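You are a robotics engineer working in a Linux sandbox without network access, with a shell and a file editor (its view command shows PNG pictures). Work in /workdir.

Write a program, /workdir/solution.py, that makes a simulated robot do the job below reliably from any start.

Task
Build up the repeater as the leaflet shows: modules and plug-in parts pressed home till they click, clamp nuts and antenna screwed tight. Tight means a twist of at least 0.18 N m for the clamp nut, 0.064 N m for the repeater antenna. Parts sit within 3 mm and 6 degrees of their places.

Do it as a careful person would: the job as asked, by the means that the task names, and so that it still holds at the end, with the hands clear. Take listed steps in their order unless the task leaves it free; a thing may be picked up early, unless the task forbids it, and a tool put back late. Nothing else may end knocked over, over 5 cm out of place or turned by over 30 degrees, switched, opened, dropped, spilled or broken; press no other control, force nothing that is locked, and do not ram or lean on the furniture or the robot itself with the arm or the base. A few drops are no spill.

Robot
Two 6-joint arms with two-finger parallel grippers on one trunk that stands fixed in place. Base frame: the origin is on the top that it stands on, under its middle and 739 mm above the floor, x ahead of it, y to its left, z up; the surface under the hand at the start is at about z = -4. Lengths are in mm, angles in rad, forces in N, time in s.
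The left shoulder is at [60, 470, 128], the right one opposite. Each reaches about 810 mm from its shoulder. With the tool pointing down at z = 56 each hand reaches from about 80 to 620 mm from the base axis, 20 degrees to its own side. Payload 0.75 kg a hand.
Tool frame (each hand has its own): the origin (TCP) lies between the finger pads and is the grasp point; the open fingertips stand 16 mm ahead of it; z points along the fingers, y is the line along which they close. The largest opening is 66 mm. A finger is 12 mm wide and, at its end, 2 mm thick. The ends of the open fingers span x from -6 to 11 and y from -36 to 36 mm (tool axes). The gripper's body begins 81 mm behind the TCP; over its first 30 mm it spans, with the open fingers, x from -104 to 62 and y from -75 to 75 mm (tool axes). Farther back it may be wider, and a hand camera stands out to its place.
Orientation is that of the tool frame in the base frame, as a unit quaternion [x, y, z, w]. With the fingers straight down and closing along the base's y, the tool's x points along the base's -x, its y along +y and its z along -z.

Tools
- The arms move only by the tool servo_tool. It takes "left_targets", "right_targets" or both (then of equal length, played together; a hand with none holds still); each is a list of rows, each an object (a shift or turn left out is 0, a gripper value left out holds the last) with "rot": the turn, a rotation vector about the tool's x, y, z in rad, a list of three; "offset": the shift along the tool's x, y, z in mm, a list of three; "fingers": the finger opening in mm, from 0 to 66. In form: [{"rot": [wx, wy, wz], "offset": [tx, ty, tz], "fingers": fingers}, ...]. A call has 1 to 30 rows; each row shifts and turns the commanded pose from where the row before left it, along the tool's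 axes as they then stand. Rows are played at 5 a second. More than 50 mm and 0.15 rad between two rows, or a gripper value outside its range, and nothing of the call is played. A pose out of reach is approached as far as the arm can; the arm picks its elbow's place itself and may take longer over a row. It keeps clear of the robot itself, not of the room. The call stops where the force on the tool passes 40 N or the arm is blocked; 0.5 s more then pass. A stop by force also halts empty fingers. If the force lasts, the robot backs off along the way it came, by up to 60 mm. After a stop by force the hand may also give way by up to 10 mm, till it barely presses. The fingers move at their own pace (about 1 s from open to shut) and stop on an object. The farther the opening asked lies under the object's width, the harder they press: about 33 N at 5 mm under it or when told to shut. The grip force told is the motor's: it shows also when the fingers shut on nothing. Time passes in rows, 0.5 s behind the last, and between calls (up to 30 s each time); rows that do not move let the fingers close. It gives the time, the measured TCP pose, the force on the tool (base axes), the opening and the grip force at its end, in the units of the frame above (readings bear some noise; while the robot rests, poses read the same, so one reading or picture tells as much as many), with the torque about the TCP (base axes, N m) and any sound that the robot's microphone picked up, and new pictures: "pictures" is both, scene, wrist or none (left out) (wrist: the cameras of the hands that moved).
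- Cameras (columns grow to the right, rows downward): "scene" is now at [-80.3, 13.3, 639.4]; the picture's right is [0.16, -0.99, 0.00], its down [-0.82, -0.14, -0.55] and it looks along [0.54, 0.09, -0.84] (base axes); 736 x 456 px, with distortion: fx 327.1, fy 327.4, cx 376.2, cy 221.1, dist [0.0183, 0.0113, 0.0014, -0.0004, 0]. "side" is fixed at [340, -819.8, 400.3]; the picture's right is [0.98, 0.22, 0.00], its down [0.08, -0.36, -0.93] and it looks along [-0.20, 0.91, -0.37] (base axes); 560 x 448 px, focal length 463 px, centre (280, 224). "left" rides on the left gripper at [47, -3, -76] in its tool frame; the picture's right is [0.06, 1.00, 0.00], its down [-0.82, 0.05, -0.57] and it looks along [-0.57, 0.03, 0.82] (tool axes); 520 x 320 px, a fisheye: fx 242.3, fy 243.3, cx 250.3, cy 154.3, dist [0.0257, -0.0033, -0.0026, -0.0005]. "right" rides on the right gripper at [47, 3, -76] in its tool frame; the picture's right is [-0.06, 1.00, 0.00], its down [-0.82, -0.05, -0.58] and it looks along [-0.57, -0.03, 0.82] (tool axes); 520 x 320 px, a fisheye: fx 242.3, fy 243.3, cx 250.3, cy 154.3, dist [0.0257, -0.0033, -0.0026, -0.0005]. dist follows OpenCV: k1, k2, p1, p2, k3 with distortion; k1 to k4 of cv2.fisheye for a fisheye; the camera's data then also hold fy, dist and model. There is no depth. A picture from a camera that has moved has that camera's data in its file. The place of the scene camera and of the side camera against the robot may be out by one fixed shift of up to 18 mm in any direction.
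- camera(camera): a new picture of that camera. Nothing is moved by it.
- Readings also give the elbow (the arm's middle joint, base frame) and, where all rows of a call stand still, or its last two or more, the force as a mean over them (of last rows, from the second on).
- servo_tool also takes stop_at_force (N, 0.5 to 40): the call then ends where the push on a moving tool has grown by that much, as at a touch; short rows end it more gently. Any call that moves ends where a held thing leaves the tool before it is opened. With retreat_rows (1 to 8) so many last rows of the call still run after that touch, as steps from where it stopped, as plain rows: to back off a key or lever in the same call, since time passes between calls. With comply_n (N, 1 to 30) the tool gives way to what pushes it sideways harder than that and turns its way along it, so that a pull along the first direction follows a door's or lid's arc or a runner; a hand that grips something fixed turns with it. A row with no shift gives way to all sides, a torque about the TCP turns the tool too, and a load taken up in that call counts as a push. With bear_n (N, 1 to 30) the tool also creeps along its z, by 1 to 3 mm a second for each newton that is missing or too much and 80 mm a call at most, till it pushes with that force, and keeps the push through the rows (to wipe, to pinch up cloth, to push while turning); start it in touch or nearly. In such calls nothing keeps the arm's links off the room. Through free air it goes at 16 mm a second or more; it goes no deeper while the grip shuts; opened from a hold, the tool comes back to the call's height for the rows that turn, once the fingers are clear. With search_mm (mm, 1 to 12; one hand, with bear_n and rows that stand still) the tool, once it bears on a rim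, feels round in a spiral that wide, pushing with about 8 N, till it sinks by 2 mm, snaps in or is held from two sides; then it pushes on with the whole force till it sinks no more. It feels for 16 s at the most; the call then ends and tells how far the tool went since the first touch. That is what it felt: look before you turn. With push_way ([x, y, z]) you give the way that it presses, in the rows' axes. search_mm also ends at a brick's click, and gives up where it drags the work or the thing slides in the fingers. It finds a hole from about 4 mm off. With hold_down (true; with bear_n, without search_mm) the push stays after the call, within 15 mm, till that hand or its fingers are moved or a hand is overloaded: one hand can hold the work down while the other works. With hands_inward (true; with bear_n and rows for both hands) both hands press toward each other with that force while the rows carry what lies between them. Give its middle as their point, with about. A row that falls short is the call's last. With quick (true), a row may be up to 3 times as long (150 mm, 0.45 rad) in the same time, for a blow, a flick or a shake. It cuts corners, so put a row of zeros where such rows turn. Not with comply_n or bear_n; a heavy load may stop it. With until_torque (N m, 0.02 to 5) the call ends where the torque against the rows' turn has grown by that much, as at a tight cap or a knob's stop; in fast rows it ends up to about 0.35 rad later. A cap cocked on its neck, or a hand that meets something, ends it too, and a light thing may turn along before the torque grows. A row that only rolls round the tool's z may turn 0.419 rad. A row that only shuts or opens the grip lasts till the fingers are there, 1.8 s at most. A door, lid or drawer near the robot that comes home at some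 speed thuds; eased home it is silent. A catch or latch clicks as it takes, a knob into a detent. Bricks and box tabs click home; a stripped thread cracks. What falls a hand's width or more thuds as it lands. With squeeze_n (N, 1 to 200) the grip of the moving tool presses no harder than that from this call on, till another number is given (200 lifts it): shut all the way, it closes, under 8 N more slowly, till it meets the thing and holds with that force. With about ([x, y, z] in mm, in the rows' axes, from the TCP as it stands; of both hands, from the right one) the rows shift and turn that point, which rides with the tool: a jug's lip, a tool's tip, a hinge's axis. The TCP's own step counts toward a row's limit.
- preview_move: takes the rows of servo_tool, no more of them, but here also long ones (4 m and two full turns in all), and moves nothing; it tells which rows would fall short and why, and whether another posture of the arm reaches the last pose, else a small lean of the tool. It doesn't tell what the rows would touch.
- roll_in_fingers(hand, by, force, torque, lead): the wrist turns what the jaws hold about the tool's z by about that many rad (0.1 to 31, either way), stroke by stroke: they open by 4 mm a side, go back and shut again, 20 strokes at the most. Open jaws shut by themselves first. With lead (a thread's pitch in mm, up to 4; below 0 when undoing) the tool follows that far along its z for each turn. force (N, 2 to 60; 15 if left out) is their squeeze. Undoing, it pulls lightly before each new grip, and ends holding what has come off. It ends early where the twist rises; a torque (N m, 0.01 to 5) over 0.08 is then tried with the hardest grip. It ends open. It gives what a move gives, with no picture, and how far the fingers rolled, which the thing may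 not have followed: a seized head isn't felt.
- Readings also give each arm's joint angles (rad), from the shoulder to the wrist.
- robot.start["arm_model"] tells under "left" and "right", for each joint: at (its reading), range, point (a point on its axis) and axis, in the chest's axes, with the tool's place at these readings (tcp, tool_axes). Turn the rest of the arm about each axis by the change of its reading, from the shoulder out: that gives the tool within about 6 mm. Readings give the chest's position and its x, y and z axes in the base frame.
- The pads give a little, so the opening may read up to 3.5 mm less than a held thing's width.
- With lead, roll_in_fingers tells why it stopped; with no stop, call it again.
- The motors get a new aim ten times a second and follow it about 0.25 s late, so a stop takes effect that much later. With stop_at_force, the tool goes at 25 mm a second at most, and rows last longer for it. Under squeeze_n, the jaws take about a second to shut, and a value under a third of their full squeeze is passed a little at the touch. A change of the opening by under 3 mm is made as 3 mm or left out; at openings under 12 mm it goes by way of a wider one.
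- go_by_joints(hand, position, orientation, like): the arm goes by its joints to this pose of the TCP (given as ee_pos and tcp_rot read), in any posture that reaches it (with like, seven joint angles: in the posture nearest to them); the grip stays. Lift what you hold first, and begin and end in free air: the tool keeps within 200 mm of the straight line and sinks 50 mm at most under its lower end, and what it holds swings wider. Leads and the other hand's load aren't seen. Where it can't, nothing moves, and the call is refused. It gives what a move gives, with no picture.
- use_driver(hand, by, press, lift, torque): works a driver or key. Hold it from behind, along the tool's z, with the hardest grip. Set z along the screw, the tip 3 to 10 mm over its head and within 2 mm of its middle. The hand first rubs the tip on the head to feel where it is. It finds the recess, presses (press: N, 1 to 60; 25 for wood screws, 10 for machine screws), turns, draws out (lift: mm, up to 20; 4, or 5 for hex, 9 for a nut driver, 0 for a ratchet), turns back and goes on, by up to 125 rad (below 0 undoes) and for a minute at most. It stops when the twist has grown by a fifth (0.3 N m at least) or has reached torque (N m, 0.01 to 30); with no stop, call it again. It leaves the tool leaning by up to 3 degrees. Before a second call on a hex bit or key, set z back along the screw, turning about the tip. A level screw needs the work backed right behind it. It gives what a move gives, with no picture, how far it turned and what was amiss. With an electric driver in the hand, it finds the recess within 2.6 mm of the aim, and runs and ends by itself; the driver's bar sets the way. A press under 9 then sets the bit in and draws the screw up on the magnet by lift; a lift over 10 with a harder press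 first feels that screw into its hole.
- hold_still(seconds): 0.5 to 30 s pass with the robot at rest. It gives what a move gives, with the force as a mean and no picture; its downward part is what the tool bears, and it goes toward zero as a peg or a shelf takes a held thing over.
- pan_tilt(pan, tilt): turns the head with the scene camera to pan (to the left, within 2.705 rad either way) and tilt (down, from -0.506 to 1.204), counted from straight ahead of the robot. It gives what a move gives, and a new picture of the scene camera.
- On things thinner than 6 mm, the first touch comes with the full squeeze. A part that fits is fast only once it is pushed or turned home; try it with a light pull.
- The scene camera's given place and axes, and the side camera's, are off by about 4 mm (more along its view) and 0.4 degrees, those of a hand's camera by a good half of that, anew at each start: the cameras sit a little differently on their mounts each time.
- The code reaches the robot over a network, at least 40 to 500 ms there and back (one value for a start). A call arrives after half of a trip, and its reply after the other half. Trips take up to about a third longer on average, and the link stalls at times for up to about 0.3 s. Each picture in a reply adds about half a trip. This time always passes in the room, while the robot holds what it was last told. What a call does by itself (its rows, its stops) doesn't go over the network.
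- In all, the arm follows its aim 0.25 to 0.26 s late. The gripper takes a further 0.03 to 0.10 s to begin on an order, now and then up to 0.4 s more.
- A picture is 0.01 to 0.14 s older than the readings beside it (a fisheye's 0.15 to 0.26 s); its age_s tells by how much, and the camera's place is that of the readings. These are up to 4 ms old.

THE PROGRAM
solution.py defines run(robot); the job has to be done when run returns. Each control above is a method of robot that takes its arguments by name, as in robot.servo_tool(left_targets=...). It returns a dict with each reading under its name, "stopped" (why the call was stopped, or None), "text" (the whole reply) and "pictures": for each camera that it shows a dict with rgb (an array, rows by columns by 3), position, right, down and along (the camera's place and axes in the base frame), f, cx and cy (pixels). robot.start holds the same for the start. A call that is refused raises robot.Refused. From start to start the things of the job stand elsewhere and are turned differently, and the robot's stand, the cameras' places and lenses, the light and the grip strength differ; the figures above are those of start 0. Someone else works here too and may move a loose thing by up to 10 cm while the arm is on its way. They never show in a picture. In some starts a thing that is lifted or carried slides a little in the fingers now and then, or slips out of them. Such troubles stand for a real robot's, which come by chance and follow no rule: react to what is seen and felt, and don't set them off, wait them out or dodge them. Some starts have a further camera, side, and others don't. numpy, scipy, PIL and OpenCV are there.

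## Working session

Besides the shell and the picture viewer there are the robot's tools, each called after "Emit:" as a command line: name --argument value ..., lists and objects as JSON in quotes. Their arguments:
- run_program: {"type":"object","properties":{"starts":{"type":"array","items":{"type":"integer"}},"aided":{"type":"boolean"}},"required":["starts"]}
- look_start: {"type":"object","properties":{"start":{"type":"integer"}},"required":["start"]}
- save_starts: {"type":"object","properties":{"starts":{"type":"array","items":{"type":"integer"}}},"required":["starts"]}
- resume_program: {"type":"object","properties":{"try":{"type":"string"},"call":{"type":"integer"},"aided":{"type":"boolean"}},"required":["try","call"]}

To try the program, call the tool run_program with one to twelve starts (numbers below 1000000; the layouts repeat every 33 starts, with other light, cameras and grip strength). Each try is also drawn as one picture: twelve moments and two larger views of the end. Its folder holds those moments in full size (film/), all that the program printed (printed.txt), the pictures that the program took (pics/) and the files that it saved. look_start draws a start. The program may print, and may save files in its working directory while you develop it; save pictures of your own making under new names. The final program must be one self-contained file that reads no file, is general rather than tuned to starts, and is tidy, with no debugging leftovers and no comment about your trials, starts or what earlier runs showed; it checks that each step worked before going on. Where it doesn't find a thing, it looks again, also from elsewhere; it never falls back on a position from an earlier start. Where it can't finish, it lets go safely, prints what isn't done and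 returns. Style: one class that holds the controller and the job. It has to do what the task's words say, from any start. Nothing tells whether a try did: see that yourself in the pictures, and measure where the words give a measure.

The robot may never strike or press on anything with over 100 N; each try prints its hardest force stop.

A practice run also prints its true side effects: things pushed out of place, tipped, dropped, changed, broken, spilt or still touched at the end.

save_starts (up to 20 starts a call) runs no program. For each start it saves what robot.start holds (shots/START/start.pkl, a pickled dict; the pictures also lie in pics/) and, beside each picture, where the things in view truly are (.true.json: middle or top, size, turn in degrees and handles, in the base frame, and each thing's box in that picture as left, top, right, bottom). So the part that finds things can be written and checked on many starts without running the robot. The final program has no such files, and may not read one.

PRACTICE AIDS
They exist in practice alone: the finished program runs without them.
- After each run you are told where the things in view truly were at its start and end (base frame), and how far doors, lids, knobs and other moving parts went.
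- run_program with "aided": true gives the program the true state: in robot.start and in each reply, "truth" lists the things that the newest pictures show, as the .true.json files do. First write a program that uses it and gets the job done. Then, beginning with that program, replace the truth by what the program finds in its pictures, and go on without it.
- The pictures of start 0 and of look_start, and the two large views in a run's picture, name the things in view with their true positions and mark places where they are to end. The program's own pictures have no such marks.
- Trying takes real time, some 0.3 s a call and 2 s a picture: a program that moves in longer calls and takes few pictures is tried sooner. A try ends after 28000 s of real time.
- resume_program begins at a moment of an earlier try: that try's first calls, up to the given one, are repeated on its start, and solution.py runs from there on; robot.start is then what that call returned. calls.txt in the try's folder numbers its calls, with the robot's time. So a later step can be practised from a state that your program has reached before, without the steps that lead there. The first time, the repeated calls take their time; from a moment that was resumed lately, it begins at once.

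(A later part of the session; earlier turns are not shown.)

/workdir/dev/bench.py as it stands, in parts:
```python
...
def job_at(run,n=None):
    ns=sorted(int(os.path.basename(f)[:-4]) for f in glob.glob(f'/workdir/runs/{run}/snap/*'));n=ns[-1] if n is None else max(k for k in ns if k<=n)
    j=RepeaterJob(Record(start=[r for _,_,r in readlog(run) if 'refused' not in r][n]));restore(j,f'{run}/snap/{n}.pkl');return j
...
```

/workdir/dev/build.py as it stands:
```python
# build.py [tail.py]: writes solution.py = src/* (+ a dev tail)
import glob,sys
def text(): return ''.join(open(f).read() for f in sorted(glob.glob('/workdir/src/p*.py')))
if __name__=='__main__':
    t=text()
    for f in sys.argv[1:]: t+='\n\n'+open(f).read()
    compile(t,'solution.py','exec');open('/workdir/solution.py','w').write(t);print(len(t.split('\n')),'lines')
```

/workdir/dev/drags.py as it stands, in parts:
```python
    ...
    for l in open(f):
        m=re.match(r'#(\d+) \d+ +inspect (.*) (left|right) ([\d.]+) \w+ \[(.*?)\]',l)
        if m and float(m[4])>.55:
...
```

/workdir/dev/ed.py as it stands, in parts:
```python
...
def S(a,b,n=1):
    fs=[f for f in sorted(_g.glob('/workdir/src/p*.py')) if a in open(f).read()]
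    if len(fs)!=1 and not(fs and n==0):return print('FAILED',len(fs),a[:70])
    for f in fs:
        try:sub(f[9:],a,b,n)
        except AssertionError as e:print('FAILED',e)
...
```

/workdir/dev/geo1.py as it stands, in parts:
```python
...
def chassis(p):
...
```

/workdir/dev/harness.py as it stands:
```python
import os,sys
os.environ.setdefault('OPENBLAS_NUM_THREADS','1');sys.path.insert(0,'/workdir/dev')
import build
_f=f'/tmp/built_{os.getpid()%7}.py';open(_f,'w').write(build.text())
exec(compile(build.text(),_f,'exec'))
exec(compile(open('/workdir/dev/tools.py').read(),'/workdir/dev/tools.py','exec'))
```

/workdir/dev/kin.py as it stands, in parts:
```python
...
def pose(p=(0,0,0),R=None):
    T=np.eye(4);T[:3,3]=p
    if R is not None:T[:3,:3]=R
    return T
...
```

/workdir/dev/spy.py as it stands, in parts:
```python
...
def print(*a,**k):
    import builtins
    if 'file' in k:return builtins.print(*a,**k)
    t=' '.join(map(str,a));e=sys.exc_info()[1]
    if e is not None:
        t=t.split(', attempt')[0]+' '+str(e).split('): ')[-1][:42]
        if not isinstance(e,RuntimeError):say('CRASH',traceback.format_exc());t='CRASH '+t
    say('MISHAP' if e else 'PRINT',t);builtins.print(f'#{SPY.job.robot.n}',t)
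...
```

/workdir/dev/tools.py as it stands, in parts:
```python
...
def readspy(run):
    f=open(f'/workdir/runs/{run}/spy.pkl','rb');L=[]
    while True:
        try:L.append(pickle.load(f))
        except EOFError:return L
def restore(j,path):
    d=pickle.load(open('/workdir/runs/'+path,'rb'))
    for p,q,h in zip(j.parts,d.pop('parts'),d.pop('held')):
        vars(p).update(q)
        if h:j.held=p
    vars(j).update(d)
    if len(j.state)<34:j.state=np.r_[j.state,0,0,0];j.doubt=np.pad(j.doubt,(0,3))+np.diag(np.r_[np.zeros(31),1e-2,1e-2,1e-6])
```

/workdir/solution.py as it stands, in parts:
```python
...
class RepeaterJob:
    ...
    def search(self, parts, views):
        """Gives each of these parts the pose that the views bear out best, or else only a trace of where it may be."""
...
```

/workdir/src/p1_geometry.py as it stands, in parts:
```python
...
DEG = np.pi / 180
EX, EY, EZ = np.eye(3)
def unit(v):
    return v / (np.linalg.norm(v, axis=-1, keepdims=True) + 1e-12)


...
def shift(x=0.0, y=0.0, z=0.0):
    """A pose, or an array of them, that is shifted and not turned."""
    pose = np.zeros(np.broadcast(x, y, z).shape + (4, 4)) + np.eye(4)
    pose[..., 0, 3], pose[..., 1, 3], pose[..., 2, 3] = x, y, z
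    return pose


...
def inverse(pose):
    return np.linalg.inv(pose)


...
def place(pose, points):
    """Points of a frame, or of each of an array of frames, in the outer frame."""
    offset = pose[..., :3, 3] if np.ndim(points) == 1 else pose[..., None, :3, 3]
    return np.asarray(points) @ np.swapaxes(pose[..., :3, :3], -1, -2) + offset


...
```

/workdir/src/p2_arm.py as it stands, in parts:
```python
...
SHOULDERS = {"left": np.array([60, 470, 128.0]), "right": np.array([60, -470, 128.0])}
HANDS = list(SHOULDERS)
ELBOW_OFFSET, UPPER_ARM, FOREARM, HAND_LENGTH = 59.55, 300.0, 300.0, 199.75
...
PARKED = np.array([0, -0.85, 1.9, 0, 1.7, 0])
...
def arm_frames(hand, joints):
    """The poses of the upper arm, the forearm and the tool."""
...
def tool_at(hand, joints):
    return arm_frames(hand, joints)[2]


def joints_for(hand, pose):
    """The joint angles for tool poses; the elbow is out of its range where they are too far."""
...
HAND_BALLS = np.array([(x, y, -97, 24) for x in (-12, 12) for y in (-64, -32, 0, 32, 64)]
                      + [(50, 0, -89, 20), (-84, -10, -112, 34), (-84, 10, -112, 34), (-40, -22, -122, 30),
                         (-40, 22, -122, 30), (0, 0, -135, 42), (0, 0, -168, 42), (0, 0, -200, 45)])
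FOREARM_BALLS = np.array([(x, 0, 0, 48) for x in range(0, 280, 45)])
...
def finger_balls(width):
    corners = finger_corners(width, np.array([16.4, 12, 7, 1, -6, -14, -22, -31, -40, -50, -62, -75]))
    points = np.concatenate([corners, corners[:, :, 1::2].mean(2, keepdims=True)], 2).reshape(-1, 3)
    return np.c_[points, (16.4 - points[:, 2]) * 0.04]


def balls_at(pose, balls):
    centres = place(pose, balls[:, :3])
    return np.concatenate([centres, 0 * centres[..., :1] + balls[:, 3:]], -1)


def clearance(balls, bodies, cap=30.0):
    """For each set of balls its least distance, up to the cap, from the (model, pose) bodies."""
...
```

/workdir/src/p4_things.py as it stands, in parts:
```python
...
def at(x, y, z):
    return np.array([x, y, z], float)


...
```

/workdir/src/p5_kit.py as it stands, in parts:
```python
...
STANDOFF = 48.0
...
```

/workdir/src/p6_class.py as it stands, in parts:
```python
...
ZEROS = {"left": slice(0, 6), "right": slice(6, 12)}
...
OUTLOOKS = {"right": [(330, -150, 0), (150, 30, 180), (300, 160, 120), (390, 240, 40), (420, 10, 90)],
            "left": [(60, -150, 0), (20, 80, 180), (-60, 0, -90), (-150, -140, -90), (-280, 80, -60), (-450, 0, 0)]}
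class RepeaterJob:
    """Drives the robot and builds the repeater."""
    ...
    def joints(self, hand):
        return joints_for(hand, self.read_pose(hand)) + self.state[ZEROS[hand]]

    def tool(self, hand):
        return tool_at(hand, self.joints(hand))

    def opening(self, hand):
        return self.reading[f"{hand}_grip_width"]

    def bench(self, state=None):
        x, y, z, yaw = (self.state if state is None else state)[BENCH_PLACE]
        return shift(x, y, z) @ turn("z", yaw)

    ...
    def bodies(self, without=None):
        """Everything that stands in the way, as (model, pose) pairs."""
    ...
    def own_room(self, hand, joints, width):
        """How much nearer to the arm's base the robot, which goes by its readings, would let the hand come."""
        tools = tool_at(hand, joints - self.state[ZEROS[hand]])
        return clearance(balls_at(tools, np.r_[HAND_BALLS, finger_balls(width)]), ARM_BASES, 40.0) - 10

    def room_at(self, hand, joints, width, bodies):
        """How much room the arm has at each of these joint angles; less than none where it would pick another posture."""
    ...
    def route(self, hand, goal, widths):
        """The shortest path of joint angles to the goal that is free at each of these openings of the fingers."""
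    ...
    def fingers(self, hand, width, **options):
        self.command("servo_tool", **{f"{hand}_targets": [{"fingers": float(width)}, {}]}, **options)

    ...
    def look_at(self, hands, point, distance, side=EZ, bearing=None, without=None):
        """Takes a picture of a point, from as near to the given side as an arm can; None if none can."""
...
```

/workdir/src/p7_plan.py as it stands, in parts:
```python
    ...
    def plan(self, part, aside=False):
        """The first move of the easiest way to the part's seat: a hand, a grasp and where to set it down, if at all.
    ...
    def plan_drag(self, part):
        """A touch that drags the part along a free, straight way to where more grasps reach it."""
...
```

```bash
cd /workdir/dev; cp -r ../src ../src_bak_ctx17; cat > bW.py <<'EOF'
# plans + routes + looks for the modules of each layout, with the least wall distance of the upper arm
from bench import *
def first_snaps():
    out={}
    for f in sorted(glob.glob('/workdir/runs/03[2-8]*/snap'))+sorted(glob.glob('/workdir/runs/044*/snap')):
        run=f.split('/')[-2];ns=sorted(int(os.path.basename(g)[:-4]) for g in glob.glob(f+'/*'))
        if len(ns)>10 and ns[0]==0 and 12<ns[1]<30:out[int(run.split('start')[1].split('_')[0])%33]=f'{run}/snap/{ns[1]}.pkl'
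    return sorted(out.items())
def setq(j,h,q,w=66.):
    T=tool_at(h,q-j.state[ZEROS[h]]);j.reading.update({h+'_ee_pos':T[:3,3],h+'_tcp_rot':Rotation.from_matrix(T[:3,:3]).as_quat(),h+'_grip_width':w})
def job_from(path):
    j=RepeaterJob(Record(start={}));restore(j,path)
    for h in HANDS:setq(j,h,PARKED)
    return j
def wall(j,q):return (place(inverse(j.bench())@arm_frames('left',q)[0],300*EZ)[...,0]+600).min()
if __name__=='__main__':
  for L,path in first_snaps()[int(sys.argv[1])::2]:
    j=job_from(path);out=[];W=[999];fails=[]
    if place(inverse(j.bench()),SHOULDERS['left'])[0]+600>200:continue
    def travel(hand,goal,**k):
        try:P=j.route(hand,goal,(j.opening(hand),k.get('fingers',j.opening(hand))))
        except RuntimeError as e:fails.append(str(e));P=goal[None]
        if hand=='left':W.append(wall(j,P))
        setq(j,hand,goal,k.get('fingers',j.opening(hand)))
    j.travel=travel;j.last_view=lambda h:h;j.register=lambda v:0
    miss=sum(j.look_at(['left'],place(j.bench(),at(x,y,10)),300,bearing=b*DEG) is None for x,y,b in OUTLOOKS['left'])
    for p in j.parts[:5]:
        if p.pose is not None:
            for side in [EZ,*unit(p.sides@p.pose[:3,:3].T)]:
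                if side[2]>.2:miss+=j.look_at(HANDS,place(p.pose,p.middle),125+p.size.max()/2,side,without=p) is None
            for k in range(5):
                m=j.plan(p)
                if m is None:
                    try:d=j.plan_drag(p);p.pose=shift(*d.way)@p.pose;out.append('drag');continue
                    except RuntimeError as e:out.append('STUCK');break
                if not k or out[-1]=='drag':out.append('%.1f'%m.cost)
                g=p.pose@m.grasp;travel(m.hand,joints_for(m.hand,g@shift(z=-STANDOFF)),fingers=66.)
                q=joints_for(m.hand,shift(z=p.lift)@g);setq(j,m.hand,q,m.width);j.held,j.grip=p,inverse(m.grasp)@inverse(m.twin)
                if m.hand=='left':W.append(wall(j,q))
                end=(shift(z=p.lift)@j.chassis()@p.seat if m.stop is None else shift(z=25)@m.stop)@inverse(j.grip)
                travel(m.hand,joints_for(m.hand,end));j.held=None
                if m.stop is None:break
                p.pose=m.stop;setq(j,m.hand,joints_for(m.hand,m.stop@m.grasp@shift(z=-STANDOFF)))
        p.pose,p.seated=j.chassis()@p.seat,True
    print(L,'wall %.0f'%min(W),'nolook',miss,' '.join(out),fails,flush=True)
EOF
(time python bW.py 0) > /tmp/w0.txt 2>&1 & python bW.py 1 > /tmp/w1.txt 2>&1; wait; sort -n /tmp/w0.txt /tmp/w1.txt | tee /tmp/w_before.txt
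```

```text
real	1m14.738s
sys	0m3.177s
user	1m10.898s
2 wall 45 nolook 0 6.9 5.2 5.4 5.3 0.1 []
3 wall 62 nolook 0 5.5 7.0 9.2 5.3 0.1 []
4 wall 83 nolook 0 6.7 5.9 5.3 5.2 0.1 []
5 wall 30 nolook 0 0.0 6.4 5.2 6.1 0.1 []
6 wall 59 nolook 0 5.2 0.0 9.8 5.2 0.1 []
7 wall 32 nolook 1 5.3 6.4 5.2 5.2 0.0 []
9 wall 39 nolook 0 5.5 0.0 5.2 5.3 0.3 []
10 wall 40 nolook 1 5.2 5.3 5.2 6.3 0.1 []
11 wall 31 nolook 0 5.7 6.2 5.2 9.2 0.3 []
12 wall 28 nolook 0 5.9 5.2 5.2 5.2 0.1 []
13 wall 30 nolook 0 6.4 5.3 5.2 9.3 0.2 []
14 wall 34 nolook 0 5.3 5.2 5.2 0.0 0.2 []
15 wall 113 nolook 0 5.6 5.2 6.5 5.2 0.0 []
16 wall 36 nolook 2 7.0 5.3 8.3 5.2 0.6 []
20 wall 43 nolook 0 5.4 6.3 8.5 5.3 0.1 []
21 wall 28 nolook 0 5.2 5.2 9.5 5.4 0.3 []
22 wall 46 nolook 1 5.5 5.2 5.2 5.7 0.4 []
27 wall 12 nolook 1 5.6 5.2 5.5 5.2 0.3 []
32 wall 23 nolook 0 5.4 0.0 5.8 5.9 0.0 []
```

```bash
cd /workdir/dev; cat > e9.py <<'EOF'
from ed import *
S('''# Balls (x, y, z, radius) that hold the gripper's body, its cameras and the forearm, with room to spare.''',
'''# Balls (x, y, z, radius) that hold the gripper's body, its cameras and the arm's links, with room to spare.''')
S('''FOREARM_BALLS = np.array([(x, 0, 0, 48) for x in range(0, 280, 45)])
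''','''FOREARM_BALLS = np.array([(x, 0, 0, 48) for x in range(0, 280, 45)])
UPPER_ARM_BALLS = np.array([(0, y, UPPER_ARM, 28) for y in (-20, 20)])
''')
S('''        _, fore, tool = arm_frames(hand, joints)
        balls = [balls_at(tool, np.r_[HAND_BALLS, finger_balls(width)]), balls_at(fore, FOREARM_BALLS)]
''','''        upper, fore, tool = arm_frames(hand, joints)
        balls = [balls_at(tool, np.r_[HAND_BALLS, finger_balls(width)]), balls_at(fore, FOREARM_BALLS),
                 balls_at(upper, UPPER_ARM_BALLS)]
''')
S('''                _, fore, tool = arm_frames(hand, joints[:2, some])
                room = clearance(np.concatenate([balls_at(tool, HAND_BALLS), balls_at(fore, FOREARM_BALLS)], 2), bodies).min(0)
''','''                balls = map(balls_at, arm_frames(hand, joints[:, some]), (UPPER_ARM_BALLS, FOREARM_BALLS, HAND_BALLS))
                room = clearance(np.concatenate(list(balls), 2), bodies).min(0)
''')
S('''    def route(self, hand, goal, widths):
        """The shortest path of joint angles to the goal that is free at each of these openings of the fingers."""
''','''    def route(self, hand, goal, widths, margin=15):
        """The shortest path of joint angles to the goal that is free at each of these openings of the fingers.

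        Away from its ends it keeps a margin, or a smaller one if there is no other way.
        """
''')
S('''            return all((self.room_at(hand, dense, width, bodies) >= np.minimum((room - 1.5 + 0.15 * away).min(1), 15)).all()
                       for width, room in rooms.items())
''','''            needs = {width: np.minimum((room - 1.5 + margin * away / 100).min(1), margin) for width, room in rooms.items()}
            return all((self.room_at(hand, dense, width, bodies) >= need).all() for width, need in needs.items())
''')
S('''        raise RuntimeError("no free way for the arm")
''','''        if margin > 3:
            return self.route(hand, goal, widths, margin - 4)
        raise RuntimeError("no free way for the arm")
''')
EOF
python e9.py; (python bW.py 0) > /tmp/w0.txt 2>&1 & python bW.py 1 > /tmp/w1.txt 2>&1; wait; sort -n /tmp/w0.txt /tmp/w1.txt
cat > t106.py <<'EOF'
from bench import *
for t,n,e in readspy('044_start494'):
    if t=='route':
        j=job_at('044_start494',n);h=e['hand'];q=j.joints(h)
        print(n,j.room_at(h,np.array([q,e['goal']]),24.5,j.bodies()),j.own_room(h,q,24.5),[j.room_at(h,joints_for(h,shift(z=z)@j.tool(h)),24.5,j.bodies()).round() for z in (20,40,90,160)])
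        r0=RepeaterJob.route;M=[]
        def r(s,hand,goal,w,margin=15):M[-1]=margin;return r0(s,hand,goal,w,margin)
        RepeaterJob.route=r
        for k in range(12):
            M.append(0)
            try:j.route(h,e['goal'],e['widths'])
            except RuntimeError:M[-1]='X'
        RepeaterJob.route=r0;print(M)
EOF
python t106.py
```

```text
2 wall 45 nolook 0 6.9 5.2 5.4 5.3 0.1 []
3 wall 51 nolook 0 5.5 6.7 9.2 5.3 0.1 []
4 wall 83 nolook 0 6.7 5.9 5.3 5.2 0.1 []
5 wall 72 nolook 0 0.0 6.4 5.2 6.1 0.1 []
6 wall 59 nolook 0 5.2 0.0 9.8 5.2 0.1 []
7 wall 75 nolook 1 5.3 6.4 5.2 5.2 0.0 []
9 wall 72 nolook 0 5.5 0.0 5.2 5.3 0.3 []
10 wall 88 nolook 1 5.2 5.3 5.2 6.3 0.1 []
11 wall 65 nolook 0 5.7 6.2 5.2 9.3 0.3 []
12 wall 56 nolook 0 5.9 5.2 5.2 5.2 0.1 []
13 wall 57 nolook 0 6.4 5.3 5.2 9.3 0.2 []
14 wall 77 nolook 0 5.3 5.2 5.2 0.0 0.2 []
15 wall 113 nolook 0 5.6 5.2 6.5 5.2 0.0 []
16 wall 59 nolook 2 7.0 5.3 8.3 5.2 0.6 []
20 wall 50 nolook 0 5.4 6.7 8.5 5.3 0.1 []
21 wall 69 nolook 0 5.2 5.2 9.5 5.4 0.3 []
22 wall 59 nolook 1 5.5 5.2 5.2 5.7 0.4 []
27 wall 60 nolook 1 5.8 5.2 5.5 5.2 0.3 []
32 wall 60 nolook 0 5.4 0.0 5.8 5.9 0.0 []
213 [13.94 30.  ] 29.20245273360475 [np.float64(14.0), np.float64(20.0), np.float64(30.0), np.float64(30.0)]
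[11, 11, 11, 11, 11, 11, 15, 15, 11, 11, 11, 11]
214 [14.02 25.  ] 29.066643039947742 [np.float64(14.0), np.float64(20.0), np.float64(30.0), np.float64(30.0)]
[15, 11, 11, 15, 15, 15, 11, 15, 11, 11, 11, 15]
```

```bash
cd /workdir; cat runs/02[2-9]*/dbg.txt runs/03*/dbg.txt runs/04*/dbg.txt | grep -E "^#[0-9]+ [0-9]+    [a-z_]+:" | sed 's/^[^|]*| //' | sed 's# / #\n#g' | sed -E 's/-?[0-9]+(\.[0-9]+)?/N/g; s/left|right/X/g' | cut -c1-150 | sort | uniq -c | sort -rn | head -40
```

```text
   1480 heard: snap
    629 stopped in row N (X hand): the torque grew by the amount asked; the commanded pose is now the measured one
    403 hardest press of base, trunk or arm so far: N N
    113 the X tool went since the first touch: [N, N, N]
     84 stopped in row N (X hand): it sank and bears again, or is held from two sides; the commanded pose is now the measured one
     37 stopped in row N (X hand): the held thing X the tool; the commanded pose is now the measured one
     11 stopped in row N (X hand): the force on the tool passed its limit at N N (the readings are from after the stop); the commanded pose is now the measure
      5 X hand out of reach, approached as far as the arm can: row N (row N: the arm would meet the robot's body; short by N mm and N rad)
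      3 the X upper arm leant on something, up to N N
      2 X hand out of reach, approached as far as the arm can: row N (row N: the arm can't take that pose from this posture; short by N mm and N rad)
      1 stopped in row N (X hand): the arm was blocked (upper arm on something outside); the commanded pose is now the measured one
      1 stopped in row N (X hand): the arm was blocked (hand on something outside); the commanded pose is now the measured one
      1 heard: thud
      1 heard: pop
```

```bash
cd /workdir; for f in $(grep -l "passed its limit" runs/03*/dbg.txt runs/04*/dbg.txt); do echo "== $f"; grep -v -E "register True" $f | grep -B4 "servo_tool.*passed its limit" | sed 's/  */ /g;s/\[ /[/g' | cut -c1-150; done
```

```text
== runs/030_start288/dbg.txt
#740 1898 grip 0.69/31 [0.3 -0.3 1.7 -0. 0.2 0. ]
#740 1898 miss [-1.6 1.1 3.8 1.5 3.3 -2.3] [-0.2 1.3 2.9] IN aim [0. 0.] lag [0.2 -0.1 -0.3]
#741 1899 push right 13 [0.1 0.5 2.6] [-0.3 0.1 16.6]
#742 1901 push right 18 [0.2 0.5 2.4] [-1. 2.7 28.8]
#743 1902 servo_tool: stopped in row 4 (right hand): the force on the tool passed | stopped in row 4 (right hand): the force on the tool passed its li
== runs/031_start271/dbg.txt
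#540 1519 miss [0.7 0. 4.8 0.5 -0.3 0. ] [-4.2 5.3 11.7] IN aim [0. 0.] lag [0.8 -0.1 2.4]
#541 1521 push left 13 [-0.2 0.1 4.5] [-3.1 6.7 16.8]
#542 1522 push left 18 [0. 0.1 4.2] [-5.4 6.2 26.9]
#543 1524 push left 23 [-0.2 0.5 0.3] [-2.9 5.7 27. ]
#544 1526 servo_tool: stopped in row 5 (left hand): the force on the tool passed i | stopped in row 5 (left hand): the force on the tool passed its li
== runs/032_start306/dbg.txt
#510 1303 push left 13 [-0. -0. 6.] [-2.5 2.9 6.8]
#511 1304 push left 18 [-0. -0. 5.9] [-3.6 0.5 11.4]
#512 1306 push left 23 [-0. 0.1 5.6] [-4.2 5. 14.9]
#513 1307 push left 28 [0.2 0. 3.3] [-4.9 3. 23.9]
#514 1308 servo_tool: stopped in row 3 (left hand): the force on the tool passed i | stopped in row 3 (left hand): the force on the tool passed its li
== runs/032_start310/dbg.txt
#530 1303 miss [0.7 0.1 5.4 0.4 0. -0.1] [-2.3 -0.7 14.4] IN aim [0. 0.] lag [0.8 -0. 3.3]
#531 1304 push left 13 [-0.2 0.1 5.4] [-0.8 -0.3 13.5]
#532 1306 push left 18 [-0.1 0.2 5.1] [-3. -0.4 20.5]
#533 1307 push left 23 [-0.1 0.5 3.6] [-4.3 4.2 26. ]
#534 1308 servo_tool: stopped in row 4 (left hand): the force on the tool passed i | stopped in row 4 (left hand): the force on the tool passed its li
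== runs/033_start325/dbg.txt
#627 1790 miss [-0.6 -0.3 2.5 0.6 -0.1 0.1] [-1.4 -7.8 5.6] IN aim [0. 0.] lag [0.8 0.5 -2.8]
#628 1793 push right 13 [-0.3 0.1 2.2] [-1.1 10.1 17.4]
#629 1795 push right 18 [-0.4 0.1 2.1] [-4.6 -18.3 21.2]
#630 1796 push right 23 [-0.5 0.1 2.2] [-3.4 -6.9 29.2]
#631 1799 servo_tool: stopped in row 4 (right hand): the force on the tool passed | stopped in row 4 (right hand): the force on the tool passed its li
--
#781 2355 miss [-0.1 1.3 1.2 0.5 0.8 1.6] [1. -0.8 2.8] IN aim [0. 0.] lag [-0.1 -0.1 -0.4]
#782 2358 push right 13 [-0.2 0.5 1.5] [-0.6 -1. 15.6]
#783 2360 push right 18 [-0.3 0.3 1.8] [-2.5 -3.1 23.2]
#784 2361 push right 23 [-0.4 0.4 1.8] [-3.5 -10.3 28.8]
#785 2364 servo_tool: stopped in row 4 (right hand): the force on the tool passed | stopped in row 4 (right hand): the force on the tool passed its li
== runs/036_start369/dbg.txt
#212 613 fingers 0 -> 24.4 off [1.2 -0.6 -1.3] moved [0.1 0.4 -0.6] 29.9
#213 615 grip 0.92/48 [-0.1 -0.2 -0. 0.2 -0.1 -0. ]
#214 620 grip 0.91/48 [-0.1 -0.2 -0.1 0.2 -0. -0. ]
#215 621 grip 0.91/48 [-0.1 -0.1 0. 0.3 -0.1 -0. ]
#217 624 servo_tool: stopped in row 3 (left hand): the force on the tool passed i | stopped in row 3 (left hand): the force on the tool passed its lim
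== runs/038_start430/dbg.txt
#159 562 approach 0.98/85 [-360. -114.8 4.3 -66.2 -72. -66.1]
#160 564 drag [-0.3 -0.1 0.5] [1.5 0.7 3.2]
#161 566 drag [-0.7 -0.1 0.9] [0.6 -0.5 4.1]
#162 568 drag [-1. 0.5 0.5] [-2.2 0.1 18. ]
#163 570 servo_tool: stopped in row 5 (left hand): the force on the tool passed i | stopped in row 5 (left hand): the force on the tool passed its lim
--
#731 2165 fingers 0 -> 18.2 off [-0.3 0.8 -0.3] moved [0.7 0.2 -0.6] 33.3
#732 2168 grip 0.82/29 [0.3 0.2 0.4 -0.1 -0.9 0. ]
#733 2173 SLID 0.81/29 [0.7 -0.2 4.3 0.3 0. -0. ]
#734 2176 grip 0.76/28 [0.4 -0.1 1.2 -0.4 -0.1 0. ]
#736 2186 servo_tool: stopped in row 3 (right hand): the force on the tool passed | the right tool went since the first touch: [0.1, 0.5, -0.3] / stop
```

```bash
cd /workdir; for f in $(grep -l "heard: pop" runs/0[1-4]*/dbg.txt); do echo "== $f"; grep -v -E "register True" $f | grep -B5 -A4 "heard: pop" | sed 's/  */ /g;s/\[ /[/g' | cut -c1-150; done; python dev/build.py && python dev/lint.py | grep -v "unused local"; cp solution.py final_045.py
```

```text
== runs/033_start298/dbg.txt
#864 2478 miss [0.2 0.4 1.3 0.2 -0. 0.2] [0. 3.5 5.8] IN aim [0. 0.] lag [0.1 0.2 -0.7]
#865 2480 push left 13 [0.3 -0.4 1.8] [-1.3 4. 16.8]
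#866 2481 push left 18 [0.3 -0.4 1.7] [-0.9 0. 23.3]
#867 2483 servo_tool: None | heard: snap
#867 2483 push left 23 [0.4 -0.4 1.5] [-0.6 -2.3 32.5]
#868 2484 servo_tool: None | heard: pop
#869 2485 fingers 24 -> 23.9 off [-0.4 -0.4 0.4] moved [-0. 0.2 0. ] 0.1
#870 2488 check_seat 0.81/31 [-1.3 1. 1.4 0.9 6. -0.2]
#870 2488 DONE pink crystal
#870 2488 BEGIN squelch knob
2254 lines
unused top run
longest line 132
```

```bash
cd /workdir/dev; cat > e9.py <<'EOF'
from ed import *
S('''        self.clicked |= any("heard" in line and ("snap" in line or "click" in line)
                            for line in self.reading["text"].splitlines())
''','''        sounds = " ".join(line for line in self.reading["text"].splitlines() if "heard" in line)
        self.clicked = (self.clicked or "snap" in sounds or "click" in sounds) and "pop" not in sounds
''')
EOF
python e9.py; python -c "
import cv2
im=cv2.imread('/workdir/runs/033_start298/film.png');cv2.imwrite('/workdir/v/a.png',im[600:960,900:])"
```

```text
(no output)
```

View /workdir/v/a.png

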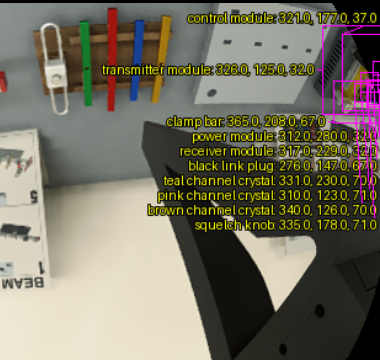

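```bash
cd /workdir; python - <<'EOF'
import glob,re
tot=0
for f in sorted(glob.glob('runs/0[34]*/dbg.txt')):
    name=None
    for l in open(f):
        if 'BEGIN' in l:name=l.split('BEGIN')[1].strip();snap=0
        snap+='heard: snap' in l
        if ' DONE ' in l and name and re.search('module|link|fuse|crystal|knob|key',name):
            tot+=1
            if snap!=1:print(f,l.strip(),snap)
        elif ' DONE ' in l and snap:print(f,l.strip(),snap)
print(tot)
EOF
python dev/build.py && python dev/lint.py | grep -v "unused local"; cp solution.py final_045.py
```

```text
1101
2254 lines
unused top run
longest line 132
```

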